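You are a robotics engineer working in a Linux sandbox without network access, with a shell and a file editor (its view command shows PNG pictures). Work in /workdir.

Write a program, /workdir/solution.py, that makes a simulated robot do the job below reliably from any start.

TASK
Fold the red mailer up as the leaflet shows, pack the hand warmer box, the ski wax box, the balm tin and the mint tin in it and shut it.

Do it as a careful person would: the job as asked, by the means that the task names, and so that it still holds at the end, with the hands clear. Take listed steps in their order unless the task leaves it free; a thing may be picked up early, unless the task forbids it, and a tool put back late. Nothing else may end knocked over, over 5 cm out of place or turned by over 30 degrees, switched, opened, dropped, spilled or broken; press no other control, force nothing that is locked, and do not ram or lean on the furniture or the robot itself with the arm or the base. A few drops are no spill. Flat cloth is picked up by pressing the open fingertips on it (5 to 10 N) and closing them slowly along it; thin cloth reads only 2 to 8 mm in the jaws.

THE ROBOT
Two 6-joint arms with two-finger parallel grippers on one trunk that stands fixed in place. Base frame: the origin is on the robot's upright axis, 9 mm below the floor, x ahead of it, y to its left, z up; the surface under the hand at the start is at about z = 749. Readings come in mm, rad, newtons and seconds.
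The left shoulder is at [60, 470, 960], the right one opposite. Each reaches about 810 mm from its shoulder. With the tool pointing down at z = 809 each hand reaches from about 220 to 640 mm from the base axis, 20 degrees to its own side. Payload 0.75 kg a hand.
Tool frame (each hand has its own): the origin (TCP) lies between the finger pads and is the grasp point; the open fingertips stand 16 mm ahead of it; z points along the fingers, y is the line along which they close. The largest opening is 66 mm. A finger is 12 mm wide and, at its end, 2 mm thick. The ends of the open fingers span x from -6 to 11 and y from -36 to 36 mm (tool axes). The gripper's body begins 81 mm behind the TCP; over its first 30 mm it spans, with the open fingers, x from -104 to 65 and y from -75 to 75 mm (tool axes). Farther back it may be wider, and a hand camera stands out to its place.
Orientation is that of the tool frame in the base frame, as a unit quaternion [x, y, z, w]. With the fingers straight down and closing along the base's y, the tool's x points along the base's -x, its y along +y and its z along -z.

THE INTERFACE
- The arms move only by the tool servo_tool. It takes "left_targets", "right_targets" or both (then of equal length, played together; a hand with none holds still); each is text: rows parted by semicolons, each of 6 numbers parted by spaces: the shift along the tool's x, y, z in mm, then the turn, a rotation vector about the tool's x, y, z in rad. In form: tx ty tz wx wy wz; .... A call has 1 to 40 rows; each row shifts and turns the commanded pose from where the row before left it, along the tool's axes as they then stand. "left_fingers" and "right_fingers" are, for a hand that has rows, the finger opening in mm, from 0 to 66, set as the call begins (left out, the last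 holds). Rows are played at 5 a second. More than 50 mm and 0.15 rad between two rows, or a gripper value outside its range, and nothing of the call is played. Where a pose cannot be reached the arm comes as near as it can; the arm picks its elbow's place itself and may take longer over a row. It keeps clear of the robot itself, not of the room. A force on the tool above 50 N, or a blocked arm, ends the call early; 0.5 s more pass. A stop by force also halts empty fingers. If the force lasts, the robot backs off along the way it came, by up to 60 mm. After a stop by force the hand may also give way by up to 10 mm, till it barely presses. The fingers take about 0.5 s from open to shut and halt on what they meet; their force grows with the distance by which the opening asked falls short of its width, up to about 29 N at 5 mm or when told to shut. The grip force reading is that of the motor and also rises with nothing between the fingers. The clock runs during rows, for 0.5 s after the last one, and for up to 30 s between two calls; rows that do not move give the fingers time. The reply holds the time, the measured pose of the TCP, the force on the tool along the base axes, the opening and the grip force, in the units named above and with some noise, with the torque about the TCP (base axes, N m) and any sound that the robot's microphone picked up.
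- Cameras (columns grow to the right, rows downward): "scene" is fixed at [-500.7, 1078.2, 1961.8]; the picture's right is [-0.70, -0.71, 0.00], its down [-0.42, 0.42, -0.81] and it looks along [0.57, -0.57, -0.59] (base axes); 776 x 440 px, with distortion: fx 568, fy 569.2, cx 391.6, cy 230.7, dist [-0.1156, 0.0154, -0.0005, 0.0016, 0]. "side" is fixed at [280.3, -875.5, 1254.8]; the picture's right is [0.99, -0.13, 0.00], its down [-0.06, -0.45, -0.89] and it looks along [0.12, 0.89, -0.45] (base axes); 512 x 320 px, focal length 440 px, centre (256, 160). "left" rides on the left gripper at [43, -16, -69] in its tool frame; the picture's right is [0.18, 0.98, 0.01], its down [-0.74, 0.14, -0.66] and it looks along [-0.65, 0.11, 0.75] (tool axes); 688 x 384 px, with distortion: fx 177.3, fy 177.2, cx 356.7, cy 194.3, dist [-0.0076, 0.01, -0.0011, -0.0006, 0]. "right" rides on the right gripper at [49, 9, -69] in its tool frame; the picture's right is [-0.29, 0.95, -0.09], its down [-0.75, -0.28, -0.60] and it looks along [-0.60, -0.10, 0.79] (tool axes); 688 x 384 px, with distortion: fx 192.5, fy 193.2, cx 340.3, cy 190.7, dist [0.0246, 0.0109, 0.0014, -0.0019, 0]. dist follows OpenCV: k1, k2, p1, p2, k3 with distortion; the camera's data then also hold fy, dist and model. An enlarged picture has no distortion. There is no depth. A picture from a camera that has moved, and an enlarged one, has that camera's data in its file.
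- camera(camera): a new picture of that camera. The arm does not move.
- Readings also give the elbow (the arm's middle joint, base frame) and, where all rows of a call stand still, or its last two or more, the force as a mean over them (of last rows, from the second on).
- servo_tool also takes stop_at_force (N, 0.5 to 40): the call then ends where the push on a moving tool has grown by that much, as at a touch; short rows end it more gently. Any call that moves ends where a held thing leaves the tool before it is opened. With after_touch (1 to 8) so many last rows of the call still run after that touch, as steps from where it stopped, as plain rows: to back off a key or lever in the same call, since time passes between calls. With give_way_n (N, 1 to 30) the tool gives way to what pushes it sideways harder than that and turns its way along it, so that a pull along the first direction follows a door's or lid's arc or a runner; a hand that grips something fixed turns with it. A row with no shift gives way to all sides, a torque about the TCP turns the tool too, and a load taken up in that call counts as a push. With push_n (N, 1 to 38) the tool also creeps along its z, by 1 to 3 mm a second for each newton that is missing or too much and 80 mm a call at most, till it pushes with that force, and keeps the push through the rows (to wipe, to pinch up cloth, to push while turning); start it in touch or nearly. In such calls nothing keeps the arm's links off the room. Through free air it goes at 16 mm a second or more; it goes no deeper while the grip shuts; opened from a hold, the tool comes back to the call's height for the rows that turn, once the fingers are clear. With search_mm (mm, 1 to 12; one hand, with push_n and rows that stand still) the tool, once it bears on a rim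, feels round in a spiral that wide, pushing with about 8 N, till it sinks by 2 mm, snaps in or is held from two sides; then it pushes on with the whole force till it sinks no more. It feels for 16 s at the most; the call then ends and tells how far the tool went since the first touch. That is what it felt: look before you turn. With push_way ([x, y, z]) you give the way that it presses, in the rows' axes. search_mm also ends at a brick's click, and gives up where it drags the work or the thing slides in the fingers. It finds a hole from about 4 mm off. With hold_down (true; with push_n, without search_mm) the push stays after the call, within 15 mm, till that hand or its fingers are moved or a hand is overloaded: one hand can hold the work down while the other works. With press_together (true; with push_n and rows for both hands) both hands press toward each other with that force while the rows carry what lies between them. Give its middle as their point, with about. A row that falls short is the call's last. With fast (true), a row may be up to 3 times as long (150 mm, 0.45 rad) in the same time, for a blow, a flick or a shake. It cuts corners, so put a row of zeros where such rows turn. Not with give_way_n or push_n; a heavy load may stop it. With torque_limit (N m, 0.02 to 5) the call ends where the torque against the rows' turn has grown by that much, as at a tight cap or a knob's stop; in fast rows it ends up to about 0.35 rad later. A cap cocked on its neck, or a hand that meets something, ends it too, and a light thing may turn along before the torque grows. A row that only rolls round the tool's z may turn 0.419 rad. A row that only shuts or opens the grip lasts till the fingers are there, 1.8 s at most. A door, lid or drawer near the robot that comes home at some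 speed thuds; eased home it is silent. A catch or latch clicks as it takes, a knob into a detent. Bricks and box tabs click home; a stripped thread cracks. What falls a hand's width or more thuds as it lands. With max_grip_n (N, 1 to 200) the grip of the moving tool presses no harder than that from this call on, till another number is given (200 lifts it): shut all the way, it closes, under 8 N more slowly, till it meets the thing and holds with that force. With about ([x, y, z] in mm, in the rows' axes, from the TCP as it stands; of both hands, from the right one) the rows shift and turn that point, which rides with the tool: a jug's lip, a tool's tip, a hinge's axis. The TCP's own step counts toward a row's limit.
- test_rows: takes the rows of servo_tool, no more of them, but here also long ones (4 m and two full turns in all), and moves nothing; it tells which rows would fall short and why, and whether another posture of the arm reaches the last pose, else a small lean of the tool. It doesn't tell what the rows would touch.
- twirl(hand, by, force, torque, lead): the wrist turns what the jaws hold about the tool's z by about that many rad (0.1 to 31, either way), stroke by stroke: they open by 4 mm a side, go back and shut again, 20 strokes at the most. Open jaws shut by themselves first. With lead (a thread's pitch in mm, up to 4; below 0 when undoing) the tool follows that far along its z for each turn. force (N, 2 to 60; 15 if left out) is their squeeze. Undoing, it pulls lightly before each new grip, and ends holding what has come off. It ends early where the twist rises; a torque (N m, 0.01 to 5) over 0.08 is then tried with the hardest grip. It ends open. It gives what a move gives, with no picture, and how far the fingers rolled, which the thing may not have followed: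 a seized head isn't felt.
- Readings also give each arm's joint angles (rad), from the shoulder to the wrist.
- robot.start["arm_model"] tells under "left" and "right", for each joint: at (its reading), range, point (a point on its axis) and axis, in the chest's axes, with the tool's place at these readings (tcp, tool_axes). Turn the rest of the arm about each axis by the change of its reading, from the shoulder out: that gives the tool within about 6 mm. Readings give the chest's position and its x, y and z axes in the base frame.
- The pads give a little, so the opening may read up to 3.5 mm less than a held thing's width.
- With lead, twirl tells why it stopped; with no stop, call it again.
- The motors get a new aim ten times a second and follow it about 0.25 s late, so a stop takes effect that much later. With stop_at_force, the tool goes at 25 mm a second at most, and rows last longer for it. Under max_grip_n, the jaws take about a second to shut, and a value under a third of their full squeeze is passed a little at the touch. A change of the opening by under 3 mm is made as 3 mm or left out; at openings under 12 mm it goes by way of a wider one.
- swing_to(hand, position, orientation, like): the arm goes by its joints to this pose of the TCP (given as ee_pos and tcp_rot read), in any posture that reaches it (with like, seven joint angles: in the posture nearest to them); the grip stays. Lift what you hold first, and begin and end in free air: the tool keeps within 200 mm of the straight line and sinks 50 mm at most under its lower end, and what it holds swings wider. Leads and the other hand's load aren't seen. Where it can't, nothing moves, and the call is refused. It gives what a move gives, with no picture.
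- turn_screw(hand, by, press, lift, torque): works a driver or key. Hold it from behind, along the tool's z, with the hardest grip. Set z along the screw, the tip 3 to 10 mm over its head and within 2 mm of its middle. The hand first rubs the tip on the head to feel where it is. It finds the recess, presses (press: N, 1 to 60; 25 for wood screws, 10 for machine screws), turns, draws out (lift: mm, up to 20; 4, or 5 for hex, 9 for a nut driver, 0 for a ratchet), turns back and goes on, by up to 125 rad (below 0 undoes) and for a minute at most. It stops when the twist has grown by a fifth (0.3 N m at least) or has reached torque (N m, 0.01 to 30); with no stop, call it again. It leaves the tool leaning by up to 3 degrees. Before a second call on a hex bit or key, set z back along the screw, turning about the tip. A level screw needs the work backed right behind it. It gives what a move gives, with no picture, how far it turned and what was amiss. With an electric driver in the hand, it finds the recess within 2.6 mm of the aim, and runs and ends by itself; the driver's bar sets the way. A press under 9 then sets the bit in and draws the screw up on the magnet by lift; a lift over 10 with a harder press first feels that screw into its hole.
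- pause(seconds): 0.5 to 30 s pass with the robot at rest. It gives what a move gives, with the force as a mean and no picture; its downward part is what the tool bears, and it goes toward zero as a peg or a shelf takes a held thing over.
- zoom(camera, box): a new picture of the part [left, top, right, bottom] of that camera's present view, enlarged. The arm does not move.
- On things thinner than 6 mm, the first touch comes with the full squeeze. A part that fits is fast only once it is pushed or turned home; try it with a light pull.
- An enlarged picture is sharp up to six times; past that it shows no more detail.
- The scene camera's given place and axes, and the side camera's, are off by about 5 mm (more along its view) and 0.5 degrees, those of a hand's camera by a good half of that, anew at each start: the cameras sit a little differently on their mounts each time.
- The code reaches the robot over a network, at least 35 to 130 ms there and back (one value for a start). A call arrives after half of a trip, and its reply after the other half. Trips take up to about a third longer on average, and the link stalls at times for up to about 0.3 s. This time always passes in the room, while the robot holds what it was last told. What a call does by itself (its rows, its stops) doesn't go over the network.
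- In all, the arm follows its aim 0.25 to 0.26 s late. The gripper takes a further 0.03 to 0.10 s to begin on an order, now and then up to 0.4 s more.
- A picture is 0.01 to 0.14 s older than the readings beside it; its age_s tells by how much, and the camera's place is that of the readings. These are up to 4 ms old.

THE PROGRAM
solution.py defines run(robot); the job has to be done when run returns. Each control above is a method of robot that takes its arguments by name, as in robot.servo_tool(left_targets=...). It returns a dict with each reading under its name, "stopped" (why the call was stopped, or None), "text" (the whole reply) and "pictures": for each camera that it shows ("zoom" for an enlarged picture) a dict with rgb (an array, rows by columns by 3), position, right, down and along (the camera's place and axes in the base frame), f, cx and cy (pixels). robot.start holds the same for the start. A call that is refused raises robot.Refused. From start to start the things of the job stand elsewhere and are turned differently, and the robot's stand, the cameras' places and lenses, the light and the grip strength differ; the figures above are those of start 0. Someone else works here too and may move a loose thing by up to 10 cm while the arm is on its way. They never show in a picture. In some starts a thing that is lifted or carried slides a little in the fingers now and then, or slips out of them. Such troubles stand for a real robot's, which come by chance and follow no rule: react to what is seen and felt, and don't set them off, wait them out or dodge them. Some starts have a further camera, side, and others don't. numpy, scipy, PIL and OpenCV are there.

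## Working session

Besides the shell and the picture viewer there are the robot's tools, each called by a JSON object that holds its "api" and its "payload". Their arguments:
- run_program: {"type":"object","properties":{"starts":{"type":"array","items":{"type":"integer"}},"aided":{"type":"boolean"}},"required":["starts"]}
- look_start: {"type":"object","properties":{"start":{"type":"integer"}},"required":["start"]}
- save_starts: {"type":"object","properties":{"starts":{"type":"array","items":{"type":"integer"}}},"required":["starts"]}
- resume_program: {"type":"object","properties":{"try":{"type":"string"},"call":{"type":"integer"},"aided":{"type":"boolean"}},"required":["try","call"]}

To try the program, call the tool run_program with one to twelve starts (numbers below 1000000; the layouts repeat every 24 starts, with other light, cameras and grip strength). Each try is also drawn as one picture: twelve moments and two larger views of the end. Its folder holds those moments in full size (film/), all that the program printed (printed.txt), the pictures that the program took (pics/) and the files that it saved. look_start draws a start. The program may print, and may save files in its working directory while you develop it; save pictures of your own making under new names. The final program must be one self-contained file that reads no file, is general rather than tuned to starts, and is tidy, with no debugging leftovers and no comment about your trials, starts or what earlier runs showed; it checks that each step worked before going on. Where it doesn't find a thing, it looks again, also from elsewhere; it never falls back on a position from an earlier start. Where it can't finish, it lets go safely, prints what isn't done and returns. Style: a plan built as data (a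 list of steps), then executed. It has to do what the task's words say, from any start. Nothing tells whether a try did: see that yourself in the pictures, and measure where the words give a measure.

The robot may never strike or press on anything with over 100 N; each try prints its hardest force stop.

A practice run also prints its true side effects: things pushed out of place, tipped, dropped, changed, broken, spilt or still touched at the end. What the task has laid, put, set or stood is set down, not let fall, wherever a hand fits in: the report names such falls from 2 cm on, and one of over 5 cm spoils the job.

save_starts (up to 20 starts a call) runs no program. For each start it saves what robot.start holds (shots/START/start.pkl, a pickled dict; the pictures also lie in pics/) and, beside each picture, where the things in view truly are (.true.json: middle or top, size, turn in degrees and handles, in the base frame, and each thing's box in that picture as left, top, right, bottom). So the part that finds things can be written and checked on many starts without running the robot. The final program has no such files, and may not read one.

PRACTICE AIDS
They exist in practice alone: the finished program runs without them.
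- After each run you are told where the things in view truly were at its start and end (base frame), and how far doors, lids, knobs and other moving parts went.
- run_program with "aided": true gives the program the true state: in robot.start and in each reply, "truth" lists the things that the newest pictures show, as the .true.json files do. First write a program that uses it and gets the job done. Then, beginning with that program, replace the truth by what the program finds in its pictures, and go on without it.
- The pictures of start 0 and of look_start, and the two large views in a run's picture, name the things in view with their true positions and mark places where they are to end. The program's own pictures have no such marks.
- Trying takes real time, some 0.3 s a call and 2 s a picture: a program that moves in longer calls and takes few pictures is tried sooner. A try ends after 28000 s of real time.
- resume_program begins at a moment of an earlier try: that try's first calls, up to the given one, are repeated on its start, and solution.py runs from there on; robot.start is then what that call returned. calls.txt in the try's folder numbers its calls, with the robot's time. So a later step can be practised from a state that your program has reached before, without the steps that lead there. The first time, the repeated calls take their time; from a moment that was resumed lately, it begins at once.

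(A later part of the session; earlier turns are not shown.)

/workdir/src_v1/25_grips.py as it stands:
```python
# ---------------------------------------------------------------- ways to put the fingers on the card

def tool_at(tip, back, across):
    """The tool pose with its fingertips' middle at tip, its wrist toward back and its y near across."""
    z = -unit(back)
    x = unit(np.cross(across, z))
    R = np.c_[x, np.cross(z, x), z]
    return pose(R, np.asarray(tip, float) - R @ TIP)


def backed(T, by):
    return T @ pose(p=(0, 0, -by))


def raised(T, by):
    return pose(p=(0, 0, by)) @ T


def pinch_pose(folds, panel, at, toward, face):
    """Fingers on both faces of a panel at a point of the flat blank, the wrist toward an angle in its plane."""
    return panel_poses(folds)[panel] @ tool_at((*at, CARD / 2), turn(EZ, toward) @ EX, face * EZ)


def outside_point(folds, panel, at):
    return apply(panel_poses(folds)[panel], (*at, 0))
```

```bash
cd /workdir && for s in 3 16 8; do echo == $s; grep -v '^   ' runs/056_start$s/log.txt | tail -30; done; wc -l src/*.py exp/dev3.py
```

```text
== 3
# cal [-0.9 -1.1  0.8]
 spot hand warmer box 1 [2.9 0.5] [1.  0.5] 0
 spot mint tin 1 [ 3.7 -1.4] [-1.5 -0.5] 0
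 spot balm tin 1 [-0.9 -1.6] [-0.8 -0.8] -49
 spot ski wax box 1 [-0.2 -1.3] [-0.5  0.5] 1
 spot ski wax box 1 [-0.9 -1. ] [0. 0.] 1
  moved ski wax box [439.0, 413.0, 768.0] 180.0 0 in box [361.8  75.8  18.4]
  moved ski wax box [439.0, 413.0, 759.0] 180.0 0 in box [361.8  75.8   9.4]
 spot balm tin 1 [-1.2 -0.6] [-0.8  0.3] -9
  moved balm tin [539.0, 413.0, 768.0] 99.0 0 in box [370.5 -23.8  18.4]
  moved balm tin [539.0, 413.0, 759.0] 99.0 0 in box [370.5 -23.8   9.4]
 spot hand warmer box 1 [3.2 0. ] [1.  0.5] 0
  moved hand warmer box [399.0, -410.0, 769.0] -179.0 0 in box [-461.6   43.9   19.4]
  moved hand warmer box [400.0, -410.0, 759.0] -179.0 0 in box [-461.5   42.9    9.4]
 spot mint tin 1 [ 3.6 -0.9] [-1.5 -1. ] 0
  moved mint tin [298.0, -409.0, 768.0] 180.0 1 in box [-469.4  144.6   18.4]
  moved mint tin [298.0, -409.0, 759.0] 180.0 1 in box [-469.4  144.6    9.4]
## CRASH Traceback (most recent call last):
  File "solution.py", line 1901, in run
  File "solution.py", line 1801, in run
  File "solution.py", line 1779, in <lambda>
AttributeError: 'Packer' object has no attribute 'flattened'

== 16
# cal [ 3.9  2.9 -0.7]
 spot ski wax box 1 [-1.7  0.2] [0.5 0.5] 0
 spot balm tin 1 [-0.8 -0.6] [-0.8 -0.2] -1
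 spot mint tin 1 [0.1 0.2] [-0.5 -1. ] 0
 spot hand warmer box 1 [-0.2 -1.1] [ 0.5 -1. ] 0
 spot ski wax box 1 [-1.1 -0.2] [0. 0.] 0
  moved ski wax box [392.0, -413.0, 752.0] 180.0 1 in box [379.4 -84.6  20.4]
  moved ski wax box [392.0, -413.0, 742.0] 180.0 1 in box [379.4 -84.6  10.4]
 spot mint tin 1 [-0.   0.8] [-0.5 -1. ] 1
  moved mint tin [408.0, 229.0, 740.0] 163.0 0 in box [-200.6  191.1    8.4]
  moved mint tin [426.0, 242.0, 740.0] 163.0 0 in box [-205.2  212.8    8.4]
## While trying to clear the middle of the table: the fingers missed the mint tin.
## at [('clear_table', 1649), ('park', 1278), ('carry', 1259)] c135
# recover c148 t213 v36:2 cpu1 (319 -29 -65) d(-0 -0 0) 
 spot mint tin 3 [-0.7 -0.6] [-1.  -1.5] 1
  moved mint tin [461.0, 405.0, 752.0] 179.0 0 in box [-339.8  311.1   20.4]
  moved mint tin [461.0, 405.0, 741.0] 179.0 0 in box [-339.8  311.1    9.4]
 spot balm tin 1 [-0.8 -0.8] [-1.9 -1.3] -76
  moved balm tin [492.0, -415.0, 751.0] -104.0 0 in box [421.9   5.9  19.4]
  moved balm tin [493.0, -415.0, 742.0] -104.0 0 in box [422.3   6.8  10.4]
## CRASH Traceback (most recent call last):
  File "solution.py", line 1901, in run
  File "solution.py", line 1801, in run
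  File "solution.py", line 1779, in <lambda>
AttributeError: 'Packer' object has no attribute 'flattened'

== 8
# cal [-0.8  0.  -0.9]
 spot mint tin 1 [ 0.3 -1.1] [ 0.  -0.5] 0
 spot ski wax box 1 [ 0.1 -0.6] [1. 0.] 1
 spot balm tin 1 [-2.1  0.6] [0.5 1.1] -15
 spot hand warmer box 1 [-1.8 -0.2] [1.5 1. ] 0
 spot ski wax box 1 [ 0.3 -1.6] [1.5 0. ] 1
  moved ski wax box [443.0, -410.0, 753.0] 180.0 0 in box [-221.9  398.    21.4]
  moved ski wax box [443.0, -410.0, 743.0] 180.0 0 in box [-221.9  398.    11.4]
 spot hand warmer box 1 [-2.1  0.3] [1.  0.5] 0
 spot balm tin 1 [-1.5  0.6] [-0.   1.1] -42
  moved balm tin [403.0, 410.0, 751.0] -48.0 0 in box [ 173.5 -321.5   19.4]
  moved balm tin [402.0, 410.0, 742.0] -48.0 0 in box [ 174.4 -321.    10.4]
 spot hand warmer box 1 [-1.6 -0.5] [1.5 0. ] 0
  TEXT ["left hand out of reach, approached as far as the arm can: row 2 (row 2: the arm would meet the robot's body; short by 4.0 mm and 0.0 rad)"]
## While trying to clear the middle of the table: a move was cut short: out of reach.
## at [('clear_table', 1649), ('park', 1278), ('carry', 1256), ('move', 599), ('play', 1887), ('play', 580)] c154
# recover c168 t241 v38:2 cpu1 (417 44 154) d(-1 1 0) 
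 spot hand warmer box 1 [-2.3 -0.2] [1. 1.] 0
  TEXT ["left hand out of reach, approached as far as the arm can: row 2 (row 2: the arm would meet the robot's body; short by 7.0 mm and 0.017 rad)"]
## While trying to clear the middle of the table: a move was cut short: out of reach.
## at [('clear_table', 1649), ('park', 1278), ('carry', 1256), ('move', 599), ('play', 1887), ('play', 580)] c175
# recover c189 t269 v41:2 cpu1 (417 44 154) d(-0 2 -0) 
 spot hand warmer box 1 [-1.7  0. ] [0.5 0. ] 1
  TEXT ["left hand out of reach, approached as far as the arm can: row 2 (row 2: the arm would meet the robot's body; short by 6.0 mm and 0.0 rad)"]
## While trying to clear the middle of the table: a move was cut short: out of reach.
## at [('clear_table', 1649), ('park', 1278), ('carry', 1256), ('move', 599), ('play', 1887), ('play', 580)] c196
## stop
  121 src/10_kin.py
  113 src/20_model.py
   81 src/25_grips.py
   97 src/30_arms.py
  213 src/35_rig.py
  107 src/40_views.py
  261 src/45_sight.py
  213 src/50_survey.py
  139 src/55_mover.py
  270 src/60_folds.py
  124 src/65_packer.py
   53 src/70_plan.py
   88 exp/dev3.py
 1880 total
```

```bash
cd /workdir && cat src/10_kin.py src/20_model.py src/25_grips.py
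```

```text
import collections
import contextlib
import copy
import functools
import itertools
import math
import re

import cv2
import numpy as np
from scipy.spatial import ConvexHull, cKDTree
from scipy.spatial.distance import cdist
from scipy.spatial.transform import Rotation

HANDS = ("left", "right")
SIDE = {"left": 1.0, "right": -1.0}
OTHER = {"left": "right", "right": "left"}
EX, EY, EZ = np.eye(3)
NOTHING = np.zeros((0, 3))


# ---------------------------------------------------------------- poses

def vec(*a):
    return np.array(a, float)


def unit(v):
    v = np.asarray(v, float)
    return v / np.linalg.norm(v)


def rot(w):
    """Rotation matrix of a rotation vector."""
    return cv2.Rodrigues(np.asarray(w, float))[0]


def rotvec(R):
    return Rotation.from_matrix(R).as_rotvec()


def turn(axis, degrees):
    return rot(unit(axis) * math.radians(degrees))


def pose(R=None, p=(0, 0, 0)):
    T = np.eye(4)
    if R is not None:
        T[:3, :3] = R
    T[:3, 3] = p
    return T


def inv(T):
    return pose(T[:3, :3].T, -T[:3, :3].T @ T[:3, 3])


def apply(T, p):
    return np.asarray(p, float) @ T[:3, :3].T + T[:3, 3]


def blend(A, B, s):
    return pose(A[:3, :3] @ rot(s * rotvec(A[:3, :3].T @ B[:3, :3])), A[:3, 3] + s * (B[:3, 3] - A[:3, 3]))


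def heading(T):
    return math.degrees(math.atan2(T[1, 0], T[0, 0]))


def wrap(a):
    return (a + math.pi) % (2 * math.pi) - math.pi


# ---------------------------------------------------------------- arm kinematics
# Joint angles here are those of the right arm; the left arm reads three of them with the other sign.

UPPER_ARM, FOREARM, WRIST_TO_TCP = (59.55, 300.0), 300.0, 199.8
JOINT_LOW = vec(-3.05, -1.81, 0.035, -3.05, -1.83, -3.05)
JOINT_HIGH = vec(3.05, 1.22, 3.10, 3.05, 2.19, 3.05)


def shoulder(hand):
    return vec(60, 470 * SIDE[hand], 960)


def read_joints(hand, reply):
    q = np.array(reply[hand + "_joint angles"], float)[[0, 1, 3, 4, 5, 6]]
    s = -SIDE[hand]
    return q * vec(s, 1, 1, s, 1, s)


def links(hand, q):
    """The frames of the six joints and, last, of the tool."""
    offsets = ((0, 0, 0), (0, 0, 0), (UPPER_ARM[0], 0, UPPER_ARM[1]), (0, 0, 200), (0, 0, FOREARM - 200), (0, 0, 0))
    T, out = pose(p=shoulder(hand)), []
    for axis, angle, offset in zip((EZ, EY, EY, EZ, EY, EZ), q, offsets):
        T = T @ pose(rot(axis * angle), offset)
        out.append(T)
    return out + [T @ pose(p=(0, 0, WRIST_TO_TCP))]


def forward(hand, q):
    return links(hand, q)[-1]


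def joints_for(hand, T, near=None):
    """Joint angles for a tool pose (elbow up; wrist bent down, or as near) and the reach to spare in mm."""
    w = T[:3, 3] - WRIST_TO_TCP * T[:3, 2] - shoulder(hand)
    a, b, d = math.hypot(*UPPER_ARM), FOREARM, np.linalg.norm(w)
    spare, d = a + b - d, min(max(d, 30.0), a + b - 1e-3)
    slope = math.atan2(math.hypot(w[0], w[1]), w[2])
    upper = slope - math.acos((a * a + d * d - b * b) / (2 * a * d))
    fore = slope + math.acos((b * b + d * d - a * a) / (2 * b * d))
    q0, q1 = math.atan2(w[1], w[0]), upper - math.atan2(*UPPER_ARM)
    M = (rot(EZ * q0) @ rot(EY * fore)).T @ T[:3, :3]
    q = vec(q0, q1, fore - q1, math.atan2(M[1, 2], M[0, 2]), math.acos(np.clip(M[2, 2], -1, 1)),
            math.atan2(M[2, 1], -M[2, 0]))
    if near is not None:
        flipped = q * vec(1, 1, 1, 1, -1, 1) + vec(0, 0, 0, math.pi, 0, math.pi)
        q = min((near + wrap(a - near) for a in (q, flipped)), key=lambda a: np.abs(a - near).sum())
    return q, spare
# ---------------------------------------------------------------- the mailer and the hands as shapes
# Mailer frame: origin on the table under the middle of the floor panel, x along the floor, y toward the lid.

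CARD = 2.8


def mailer_panels():
    """name -> (parent, point on the crease, crease axis, outline on the flat blank)."""
    def both(half):
        return half + [(-x, y) for x, y in reversed(half)]

    ear = [(90, 54.3), (132.5, 54.3), (136.5, 58.5), (136.5, 91), (112, 105), (90, 106.5)]
    wing = [(82, 111.5), (90, 112.5), (98, 116.5), (106, 122), (116, 132), (125, 145), (130.7, 153), (130.7, 185),
            (82, 201.5)]
    panels = {
        "floor": (None, (0, 0), EX, both([(93.3, -51.5), (93.3, 51.5)])),
        "front": ("floor", (0, -51.5), -EX, both([(90, -108.7), (90, -51.5)])),
        "back": ("floor", (0, 51.5), EX, both([(90, 51.5), (90, 109.4)])),
        "lid": ("back", (0, 109.4), EX, both([(82, 109.4), (82, 208.5)])),
        "tuck": ("lid", (0, 208.5), EX, both([(77.3, 208.5), (77.3, 237), (75.5, 246), (70.5, 253), (63, 258),
                                              (54.5, 259.7)])),
    }
    for tag, s in (("+", 1), ("-", -1)):
        for name, parent, x, outline in (
                ("outer", "floor", 93.3, [(93.3, -52.6), (151.3, -52.6), (151.3, 52.6), (93.3, 52.6)]),
                ("top", "outer" + tag, 151.3, [(151.3, -48.5), (158.1, -48.3), (158.1, 48.3), (151.3, 48.5)]),
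                ("inner", "top" + tag, 158.1, [(158.1, -48.3), (213.2, -45.6), (213.2, 45.6), (158.1, 48.3)]),
                ("front ear", "front", 90, [(x, -y) for x, y in reversed(ear)]),
                ("back ear", "back", 90, ear),
                ("wing", "lid", 82, wing)):
            panels[name + tag] = (parent, (s * x, 0), -s * EY, [(s * u, v) for u, v in outline[::s]])
    return {name: (parent, vec(*at, CARD / 2), axis, np.array(outline, float))
            for name, (parent, at, axis, outline) in panels.items()}


PANELS = mailer_panels()
CREASES = [name for name in PANELS if name != "floor"]


def panel_poses(folds):
    """For crease angles in degrees: what carries each panel from the flat blank to its place."""
    poses = {"floor": np.eye(4)}
    for name in CREASES:
        parent, at, axis, _ = PANELS[name]
        R = rot(axis * math.radians(folds.get(name, 0.0)))
        poses[name] = poses[parent] @ pose(R, at - R @ at)
    return poses


def inside_by(outline, points):
    """How far 2-D points lie inside a convex anticlockwise outline (below 0: outside)."""
    along = np.roll(outline, -1, 0) - outline
    inward = np.c_[-along[:, 1], along[:, 0]] / np.linalg.norm(along, axis=1)[:, None]
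    return (points @ inward.T - (outline * inward).sum(1)).min(-1)


TIP = vec(2.5, 0, 15.5)


def block(xs, ys, zs):
    return np.stack(np.meshgrid(xs, ys, zs, indexing="ij"), -1).reshape(-1, 3).astype(float)


def finger_hull(s):
    sections = ((0, -5.6, 5.6, 0, 1.8), (44, -21.5, 16, 4.4, 24.5), (60, -27.5, 22, 6, 27.5), (70, -31, 26, 7, 27.7),
                (91, -22.5, 17.5, 7.3, 27.7))
    return np.array([TIP + (x, s * y, -up) for up, x0, x1, y0, y1 in sections for x in (x0, x1) for y in (y0, y1)])


# The convex pieces of a shut gripper in the tool frame, each with the way that it moves as the jaws open.
HAND = [(ConvexHull(corners), way) for corners, way in (
    (finger_hull(1), 0.5), (finger_hull(-1), -0.5),
    (np.vstack([block((-19, 19), (-75, 75), (-75.5,)), block((-24, 24), (-75, 75), (-102,))]), 0),
    (block((-37, 19), (-22, 22), (-90, -175)), 0), (block((-30, 30), (-30, 30), (-175, -225)), 0),
    (np.vstack([block((19,), (-25, 25), (-84, -102)), block((48, 78), (-34, 34), (-70, -98))]), 0),
    (np.array([(x, y, z) for x, z in ((-116, -122), (-104, -100), (-37, -122), (-37, -138), (-75, -141))
               for y in (-23, 23)], float), 0))]


def hand_hulls(opening):
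    return [hull.points + EY * way * opening for hull, way in HAND]


def hand_gap(T, opening, points):
    """How far each point lies outside a gripper at pose T."""
    points = apply(inv(T), points)
    return np.min([((points - EY * way * opening) @ hull.equations[:, :3].T + hull.equations[:, 3]).max(1)
                   for hull, way in HAND], 0)


def spread(outline, step):
    """Points along the rim of a panel and, more thinly, over its face."""
    rim = [a + (b - a) * s for a, b in zip(outline, np.roll(outline, -1, 0))
           for s in np.arange(0, 1, 1 / math.ceil(np.linalg.norm(b - a) / step))]
    low, high = outline.min(0), outline.max(0)
    face = np.mgrid[low[0]:high[0]:2 * step, low[1]:high[1]:2 * step].reshape(2, -1).T
    points = np.vstack([rim, face[inside_by(outline, face) > 2]])
    return np.c_[points, np.full(len(points), CARD / 2)]


CARD_POINTS = {name: spread(panel[3], 5.0) for name, panel in PANELS.items()}
HAND_EDGES = [np.vstack([np.linspace(a, b, 2 + int(np.linalg.norm(a - b) / 25))
                         for a, b in hull.points[hull.simplices[:, :2]]] + [hull.points]) for hull, _ in HAND]


def hand_points(opening):
    return np.vstack([points + EY * way * opening for points, (_, way) in zip(HAND_EDGES, HAND)])


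def card(folds, *without):
    """Points all over the mailer when it is folded so, but for some panels."""
    poses = panel_poses(folds)
    return np.vstack([NOTHING] + [apply(poses[name], CARD_POINTS[name]) for name in PANELS if name not in without])
# ---------------------------------------------------------------- ways to put the fingers on the card
# All in the mailer's frame. A side is 1 (its panels end in "+") or -1.

TAG = {1: "+", -1: "-"}
WORKER = {1: "right", -1: "left"}    # the hand on each side when the front wall faces the robot


def tool_at(tip, back, across):
    """The tool pose with its fingertips' middle at tip, its wrist toward back and its y near across."""
    z = -unit(back)
    x = unit(np.cross(across, z))
    R = np.c_[x, np.cross(z, x), z]
    return pose(R, np.asarray(tip, float) - R @ TIP)


def tip_of(T):
    return apply(T, TIP)


def backed(T, by):
    return T @ pose(p=(0, 0, -by))


def raised(T, by):
    return pose(p=(0, 0, by)) @ T


def outside_point(folds, panel, at, off=0.0):
    return apply(panel_poses(folds)[panel], (*at, -off))


def stages(folds, *keys):
    """Crease angles from these on through each key, in small steps."""
    out = [dict(folds)]
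    for key in keys:
        last = out[-1]
        n = max(1, math.ceil(max(abs(angle - last[crease]) for crease, angle in key.items()) / 9))
        out += [{**last, **{c: last[c] + (angle - last[c]) * (i + 1) / n for c, angle in key.items()}} for i in range(n)]
    return out


def sprung(angle):
    """About where a crease comes to rest after it was folded this far."""
    return 0.65 * angle - 10


def pinch_pose(folds, panel, at, toward):
    """Fingers on both faces of a panel at a point of the flat blank, the wrist toward an angle in its plane."""
    return panel_poses(folds)[panel] @ tool_at((*at, CARD / 2), turn(EZ, toward) @ EX, EZ)


def crank_pose(flap, at, angle, opening, height=0.0):
    """One fingertip just inside a flap's crease, the other out at its edge, the hand tipped with the flap."""
    axis = PANELS[flap][2]
    inward, R = np.cross(axis, EZ), turn(axis, angle)
    pivot = vec(*at, CARD + height + 2 * max(0.0, math.sin(math.radians(angle)))) + 3 * inward
    return tool_at(pivot - R @ inward * opening / 2, R @ EZ, R @ inward)


def scoop_pose(side, x, z, slope):
    """Fingers above and below a side strip, the wrist outward and up by slope, and leaning away from the lid."""
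    R = turn(-side * EY, slope)
    return tool_at((side * x, -24, z), R @ EX * side - 0.35 * EY, R @ EZ)


def straddle(side, outer, top, inner):
    """One fingertip behind the inner wall and one behind the outer wall of a side strip: the pose and the opening."""
    folds = {"outer" + TAG[side]: outer, "top" + TAG[side]: top, "inner" + TAG[side]: inner}
    touch = outside_point(folds, "inner" + TAG[side], (side * 188, -8))
    R = turn(side * EY, min(56, 180 - outer - (top + inner) / 2))
    across, normal = R @ EX * side, panel_poses(folds)["outer" + TAG[side]][:3, 2]
    opening = (outside_point(folds, "outer" + TAG[side], (side * 120, 0)) - touch) @ normal / (across @ normal + 1e-9)
    opening = opening if 0 < opening < 55 and outer >= 80 else 55
    skew = np.interp(outer + top + inner, (200, 260), (0, 0.45))
    return tool_at(touch + across * opening / 2, R @ EZ - skew * EY, across), opening


def wall_grip(side, height=42.0, opening=9.0, lean=0.0):
    """Fingers down both faces of a rolled side wall, the outer one on it."""
    R = turn(side * EY, lean)
    return tool_at(vec(side * 94.7, -5, height) - R @ EX * side * opening / 2, R @ EZ - 0.47 * EY, R @ EX * side)
```

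```bash
cd /workdir && cat src/30_arms.py src/35_rig.py
```

```text
# ---------------------------------------------------------------- moving the arms

class Trouble(Exception):
    """A step did not work."""


class NoWay(Trouble):
    """An arm cannot get somewhere; it has not moved."""


JOINT_AXES = (2, 1, 1, 2, 1, 2)
STIFFNESS = vec(55, 240, 280, 80, 120, 15) * 1e3     # of the joints, N mm / rad
MASSES = ((1, (10, 0, 200), 0.8), (2, (0, 0, 105), 0.32), (3, (0, 0, 51), 0.41), (4, (0, 0, 46), 0.115),
          (5, (-10, 0, 115), 0.6))


class Arm:
    """One arm: its readings, its command, and the errors between its readings and its true pose."""

    def __init__(self, hand, reply):
        self.hand = hand
        self.zero = np.zeros(6)      # true joint angles less the read ones
        self.shift = np.zeros(3)     # true place of the shoulder less the nominal one
        self.way = np.zeros(6)       # the way that each joint moved last
        self.read(reply)
        self.rest_here()

    def read(self, reply):
        self.q = read_joints(self.hand, reply)
        self.width = reply[self.hand + "_gripper_width"]
        self.force = np.array(reply[self.hand + "_force"], float)

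    def rest_here(self):
        self.aim, self.passed, self.order = self.q.copy(), self.q.copy(), self.q.copy()
        self.command = forward(self.hand, self.q)

    def true_pose(self, q=None):
        return pose(p=self.shift) @ forward(self.hand, (self.q if q is None else q) + self.zero)

    def readings_for(self, T, near):
        q, spare = joints_for(self.hand, pose(p=-self.shift) @ T, near + self.zero)
        return q - self.zero, spare

    def trail(self, q):
        """Reading less command: weight pulls each joint down, and friction leaves it behind."""
        frames = links(self.hand, q)
        load = np.zeros(6)
        for k, middle, mass in MASSES:
            p = apply(frames[k], middle)
            load[:k + 1] += [T[:3, a] @ np.cross(p - T[:3, 3], -EZ * mass * 9.81e-3)
                             for T, a in zip(frames[:k + 1], JOINT_AXES)]
        sag = vec(0, 0.3, 0, 0, 0, 0) + vec(0, 0.145, 0.12, 0.7, 0.4, 0) * load
        lag = vec(0.13, 0.62 + 0.075 * abs(load[1]), 0.35, 0.17, 0.2, 0.17)
        return np.radians(sag - self.way * lag)

    def give(self, q, push):
        """How far each joint gives when the fingertips push with this force."""
        frames = links(self.hand, q + self.zero)
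        tip = apply(frames[-1], TIP)
        return np.array([T[:3, a] @ np.cross(tip - T[:3, 3], push) for T, a in zip(frames, JOINT_AXES)]) / STIFFNESS

    def lead(self, aim):
        """The joint command that brings the readings to aim."""
        moving = np.abs(aim - self.passed) > 0.0012
        self.way[moving] = np.sign(aim - self.passed)[moving]
        self.passed[moving] = aim[moving]
        self.order[moving] = (aim - self.trail(aim))[moving]
        self.aim = aim
        return self.order

    def rows(self, aims, push):
        rows = []
        for aim in aims:
            step = inv(self.command) @ forward(self.hand, self.lead(aim) + self.give(aim, push))
            row = np.r_[step[:3, 3], rotvec(step[:3, :3])]
            row = np.round(row / max(1, np.linalg.norm(row[:3]) / 49.5, np.linalg.norm(row[3:]) / 0.149), 5)
            self.command = self.command @ pose(rot(row[3:]), row[:3])
            rows.append(" ".join("%.5f" % x for x in row))
        return ";".join(rows)

    def follow(self, poses, q, least=-math.inf):
        """The readings along poses from posture q on, and the least room (degrees) left to the arm's limits."""
        path, room = [], 90.0
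        for T in poses:
            q, spare = self.readings_for(T, q)
            path.append(q)
            room = min(room, (spare - 3) / 1.5, np.degrees(np.minimum(q - JOINT_LOW, JOINT_HIGH - q)).min(),
                       math.degrees(abs(q[4])) * 1.2 - 6)
            if room < least:
                break
        return path, room

    def postures(self, poses, least=-math.inf):
        """For each wrist posture at the first pose: the room left along the poses, and the joint angles."""
        q = self.readings_for(poses[0], self.aim)[0]
        starts = [np.r_[q[:3], wrap(a)] for a in (q[3:], q[3:] * (1, -1, 1) + (math.pi, 0, math.pi))]
        return [(self.follow(poses, q, least)[1], q) for q in starts]
def slide(A, B, s):
    """A pose between two tool poses, with the fingertips on the straight line."""
    R = blend(A, B, s)[:3, :3]
    return pose(R, tip_of(A) * (1 - s) + tip_of(B) * s - R @ TIP)


def steps_between(A, B, step, swivel):
    return max(1, math.ceil(max(np.linalg.norm(tip_of(A) - tip_of(B)) / step,
                                np.linalg.norm(rotvec(A[:3, :3].T @ B[:3, :3])) / swivel)))


def filled(poses, step=25.0, swivel=0.2):
    out = [poses[0]]
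    for A, B in zip(poses, poses[1:]):
        n = steps_between(A, B, step, swivel)
        out += [slide(A, B, (k + 1) / n) for k in range(n)]
    return out


ROLLS = (np.eye(4), pose(p=TIP) @ pose(turn(EZ, 180)) @ pose(p=-TIP))


class Way:
    """Tool poses for a hand to pass. scenes: for each pose, the card that it has to keep off; bears: where it
    presses, so that the table has to be under it; rolls: how the hand may face; note: for whoever made it."""

    def __init__(self, hand, poses, opening, scenes=None, bears=None, rolls=ROLLS, note=None):
        self.hand, self.opening, self.bears, self.rolls, self.note = hand, opening, bears, rolls, note
        self.poses, self.dense = np.array(poses), np.array(filled(poses))
        self.scenes = scenes or [NOTHING] * len(poses)


class Rig:
    """Both arms, and what is known of the things that they have to keep clear of."""

    def __init__(self, robot):
        self.robot = robot
        self.arms = {hand: Arm(hand, robot.start) for hand in HANDS}
        self.table = 742.0           # height of the table top
        self.box = None              # pose of the mailer
        self.folds = dict.fromkeys(CREASES, 0.0)
        self.edge = None             # a frame on the table's near edge, x toward the table
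        self.things = np.array([(500 + 0.5 * z, y, 742 + z) for y in range(-700, 701, 25) for z in range(0, 400, 25)])
        self.rolls = dict.fromkeys(HANDS, ROLLS[0])
        self.heard = ""
        self.random = np.random.default_rng(0)

    def take(self, reply):
        for arm in self.arms.values():
            arm.read(reply)
        self.heard += reply["text"]

    def card_points(self):
        return apply(self.box, card(self.folds))

    def on_table(self, points):
        return np.min(apply(inv(self.edge), points)[..., 0])

    def arm_line(self, hand, q):
        frames = links(hand, q + self.arms[hand].zero)
        return np.vstack([np.linspace(frames[2][:3, 3], frames[4][:3, 3], 8),
                          apply(frames[-1], [(0, 0, -165), (0, 0, -130)])])

    def clearance(self, hand, q, opening, points, other=True, tips=True):
        """The least gap between this arm and the table, the robot's platform, the other arm and some points."""
        T, line = self.arms[hand].true_pose(q), self.arm_line(hand, q)
        corners = apply(T, np.vstack(hand_hulls(opening)[0 if tips else 2:]))
        gaps = [corners[:, 2].min() - self.table, np.maximum(corners[:, 0] - 170, corners[:, 2] - 840).min()]
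        near = points[np.linalg.norm(points - line[-1], axis=1) < 190]
        if len(near):
            gaps += [hand_gap(T, opening, near).min() - CARD / 2, cdist(line[:8], points[::5]).min() - 40]
        if other:
            arm = self.arms[OTHER[hand]]
            U, theirs = arm.true_pose(), self.arm_line(arm.hand, arm.q)
            gaps.append(cdist(line, theirs).min() - 75)
            if gaps[-1] < 220:
                gaps += [hand_gap(T, opening, theirs).min() - 38, hand_gap(U, arm.width, line).min() - 38,
                         hand_gap(T, opening, apply(U, hand_points(arm.width))).min()]
        return min(gaps)

    def swing(self, hand, aim):
        arm = self.arms[hand]
        order = arm.lead(aim)
        T, s = forward(hand, order), -SIDE[hand]
        try:
            reply = self.robot.swing_to(hand=hand, position=T[:3, 3].tolist(),
                                        orientation=Rotation.from_matrix(T[:3, :3]).as_quat().tolist(),
                                        like=np.insert(order * vec(s, 1, 1, s, 1, s), 2, 0).tolist())
        except self.robot.Refused as refusal:
            arm.lead(arm.q.copy())
            raise NoWay("the %s arm cannot swing there: %s" % (hand, refusal))
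        arm.command = T
        self.take(reply)
        if reply["stopped"]:
            arm.rest_here()
            raise Trouble("the %s arm was stopped: %s" % (hand, reply["stopped"]))

    def travel(self, hand, goal, opening=None):
        """Swing through free air to these joint angles, by a detour where the direct way is not clear."""
        arm = self.arms[hand]
        start, width = arm.aim, max(arm.width, opening or 0)
        points = self.things if self.box is None else np.vstack([self.card_points()[::2], self.things])
        ends = [self.clearance(hand, q, width, points) for q in (start, goal)]

        def length(a, b):
            return np.linalg.norm((a - b) * vec(450, 450, 350, 200, 200, 100))

        def is_clear(route):
            for a, b in zip(route, route[1:]):
                low = min(forward(hand, q)[2, 3] for q in (a, b)) - 40
                for q in self.random.permutation(np.linspace(a, b, 2 + int(length(a, b) / 18))):
                    need = min([22] + [gap - 3 + 0.15 * length(q, end) for gap, end in zip(ends, (start, goal))])
                    if forward(hand, q)[2, 3] < low or self.clearance(hand, q, width, points) < need:
                        return False
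            return True

        def drawn_in(q, by):
            wrist = links(hand, q)[4][:3, 3] + by
            return np.r_[joints_for(hand, pose(p=wrist + WRIST_TO_TCP * EZ))[0][:3], q[3:]]

        routes = [[start, goal]]
        for k in range(240):
            by = [(self.random.normal(size=3) * 0.45 + (-0.2, 0.5 * SIDE[hand], 0.8)) * (40 + k) for _ in range(2)]
            between = start + (goal - start) * self.random.uniform(size=6)
            vias = [drawn_in(between, by[0])] if k % 2 else [drawn_in(start, by[0]), drawn_in(goal, by[k % 4 // 2])]
            if all(((q > JOINT_LOW + 0.03) & (q < JOINT_HIGH - 0.03)).all() and q[2] > 0.4 for q in vias):
                routes.append([start, *vias, goal])
        routes.sort(key=lambda route: sum(60 + length(a, b) for a, b in zip(route, route[1:])))
        route = next(filter(is_clear, routes), None)
        if route is None:
            raise NoWay("the %s arm has no clear way" % hand)
        for q in route[1:]:
            self.swing(hand, q)
        if opening is not None and abs(opening - arm.width) > 1.5:
            self.grip(hand, opening)

    def withdraw(self, hand):
        """Take a hand up and over to its own side."""
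        T = tool_at((320, SIDE[hand] * 420, self.table + 230), EZ, EY)
        if np.linalg.norm(tip_of(T) - tip_of(self.arms[hand].true_pose())) > 40:
            self.travel(hand, self.arms[hand].readings_for(T, vec(0, 0, 1.5, 0, 1.5, 0))[0])

    def play(self, aims, push=(0, 0, 0), loose=False, **options):
        """Servo along joint angles, for one hand or both. loose: it is no fault if the card leaves the fingers."""
        k, n = 0, len(next(iter(aims.values())))
        while k < n:
            rows = {hand + "_targets": self.arms[hand].rows(path[k:k + 39] + path[k:k + 39][-1:], push)
                    for hand, path in aims.items()}
            reply = self.robot.servo_tool(**rows, **options)
            self.take(reply)
            stop = reply["stopped"] or ("out of reach" if "out of reach" in reply["text"] else "")
            if not stop:
                k += 39
                continue
            others = {hand: [self.arms[hand].aim] * n for hand in HANDS}
            for hand in HANDS:
                self.arms[hand].rest_here()
            row = re.search(r"row (\d+)", stop)
            if not (loose and "left the tool" in stop):
                raise Trouble("a move was cut short: " + stop)
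            k = min(k + (max(0, int(row.group(1)) - 2) if row else 38), n - 1)
            for hand, path in {**others, **aims}.items():
                self.swing(hand, path[k])

    def move(self, poses, step=20.0, swivel=0.13, opening=None, **options):
        """Lead the fingertips through poses (hand -> list; lists of one length), step mm at most in each row."""
        ways = {hand: [self.arms[hand].true_pose(self.arms[hand].aim)] + list(way) for hand, way in poses.items()}
        aims = {hand: [self.arms[hand].aim] for hand in ways}
        for k in range(1, len(next(iter(ways.values())))):
            n = max(steps_between(way[k - 1], way[k], step, swivel) for way in ways.values())
            for hand, way in ways.items():
                path, room = self.arms[hand].follow([slide(way[k - 1], way[k], (i + 1) / n) for i in range(n)],
                                                    aims[hand][-1])
                if room < 0:
                    raise Trouble("the %s arm cannot follow the move" % hand)
                aims[hand] += path
        if opening is not None:
            options.update({hand + "_fingers": float(np.clip(opening, 0, 66)) for hand in ways})
        self.play({hand: path[1:] for hand, path in aims.items()}, **options)

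    def grip(self, hand, opening, force=200, push=(0, 0, 0)):
        self.play({hand: [self.arms[hand].aim]}, push, max_grip_n=force, **{hand + "_fingers": opening})

    def rate(self, ways, frame, least=0.0, other=False):
        """The way that suits its arm best in this frame: its merit (up to 1), the way, its roll, the first joints."""
        best = (least, None, None, None)
        for way in ways:
            arm = self.arms[way.hand]
            limit = 1 if way.bears is None else min(1, (self.on_table(apply(frame, way.bears)) - 8) / 15)
            for roll in way.rolls:
                for room, q in arm.postures(frame @ way.dense @ roll, 18 * best[0]):
                    merit = min(room / 18, limit) - 0.01 * np.abs(q - arm.aim).sum()
                    path = arm.follow(frame @ way.poses @ roll, q)[0] if merit > best[0] else []
                    for at, scene in zip(path, way.scenes):
                        if merit > best[0]:
                            points = np.vstack([apply(frame, scene), self.things])
                            merit = min(merit, (self.clearance(way.hand, at, way.opening, points, other, False) + 5) / 10)
                    if merit > best[0]:
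                        best = (merit, way, roll, q)
        return best

    def begin(self, ways, opening=None, frame=None):
        """Take a hand to the start of the best of these ways, which lie in the mailer's frame if in no other."""
        _, way, roll, q = self.rate(ways, self.box if frame is None else frame, other=True)
        if way is None:
            raise NoWay("no posture of the arm has room for this")
        self.rolls[way.hand] = roll
        self.travel(way.hand, q, way.opening if opening is None else opening)
        return way

    def work(self, poses, **options):
        """Move through poses given in the mailer's frame, with each hand facing as it began."""
        self.move({hand: [self.box @ T @ self.rolls[hand] for T in way] for hand, way in poses.items()}, **options)
```

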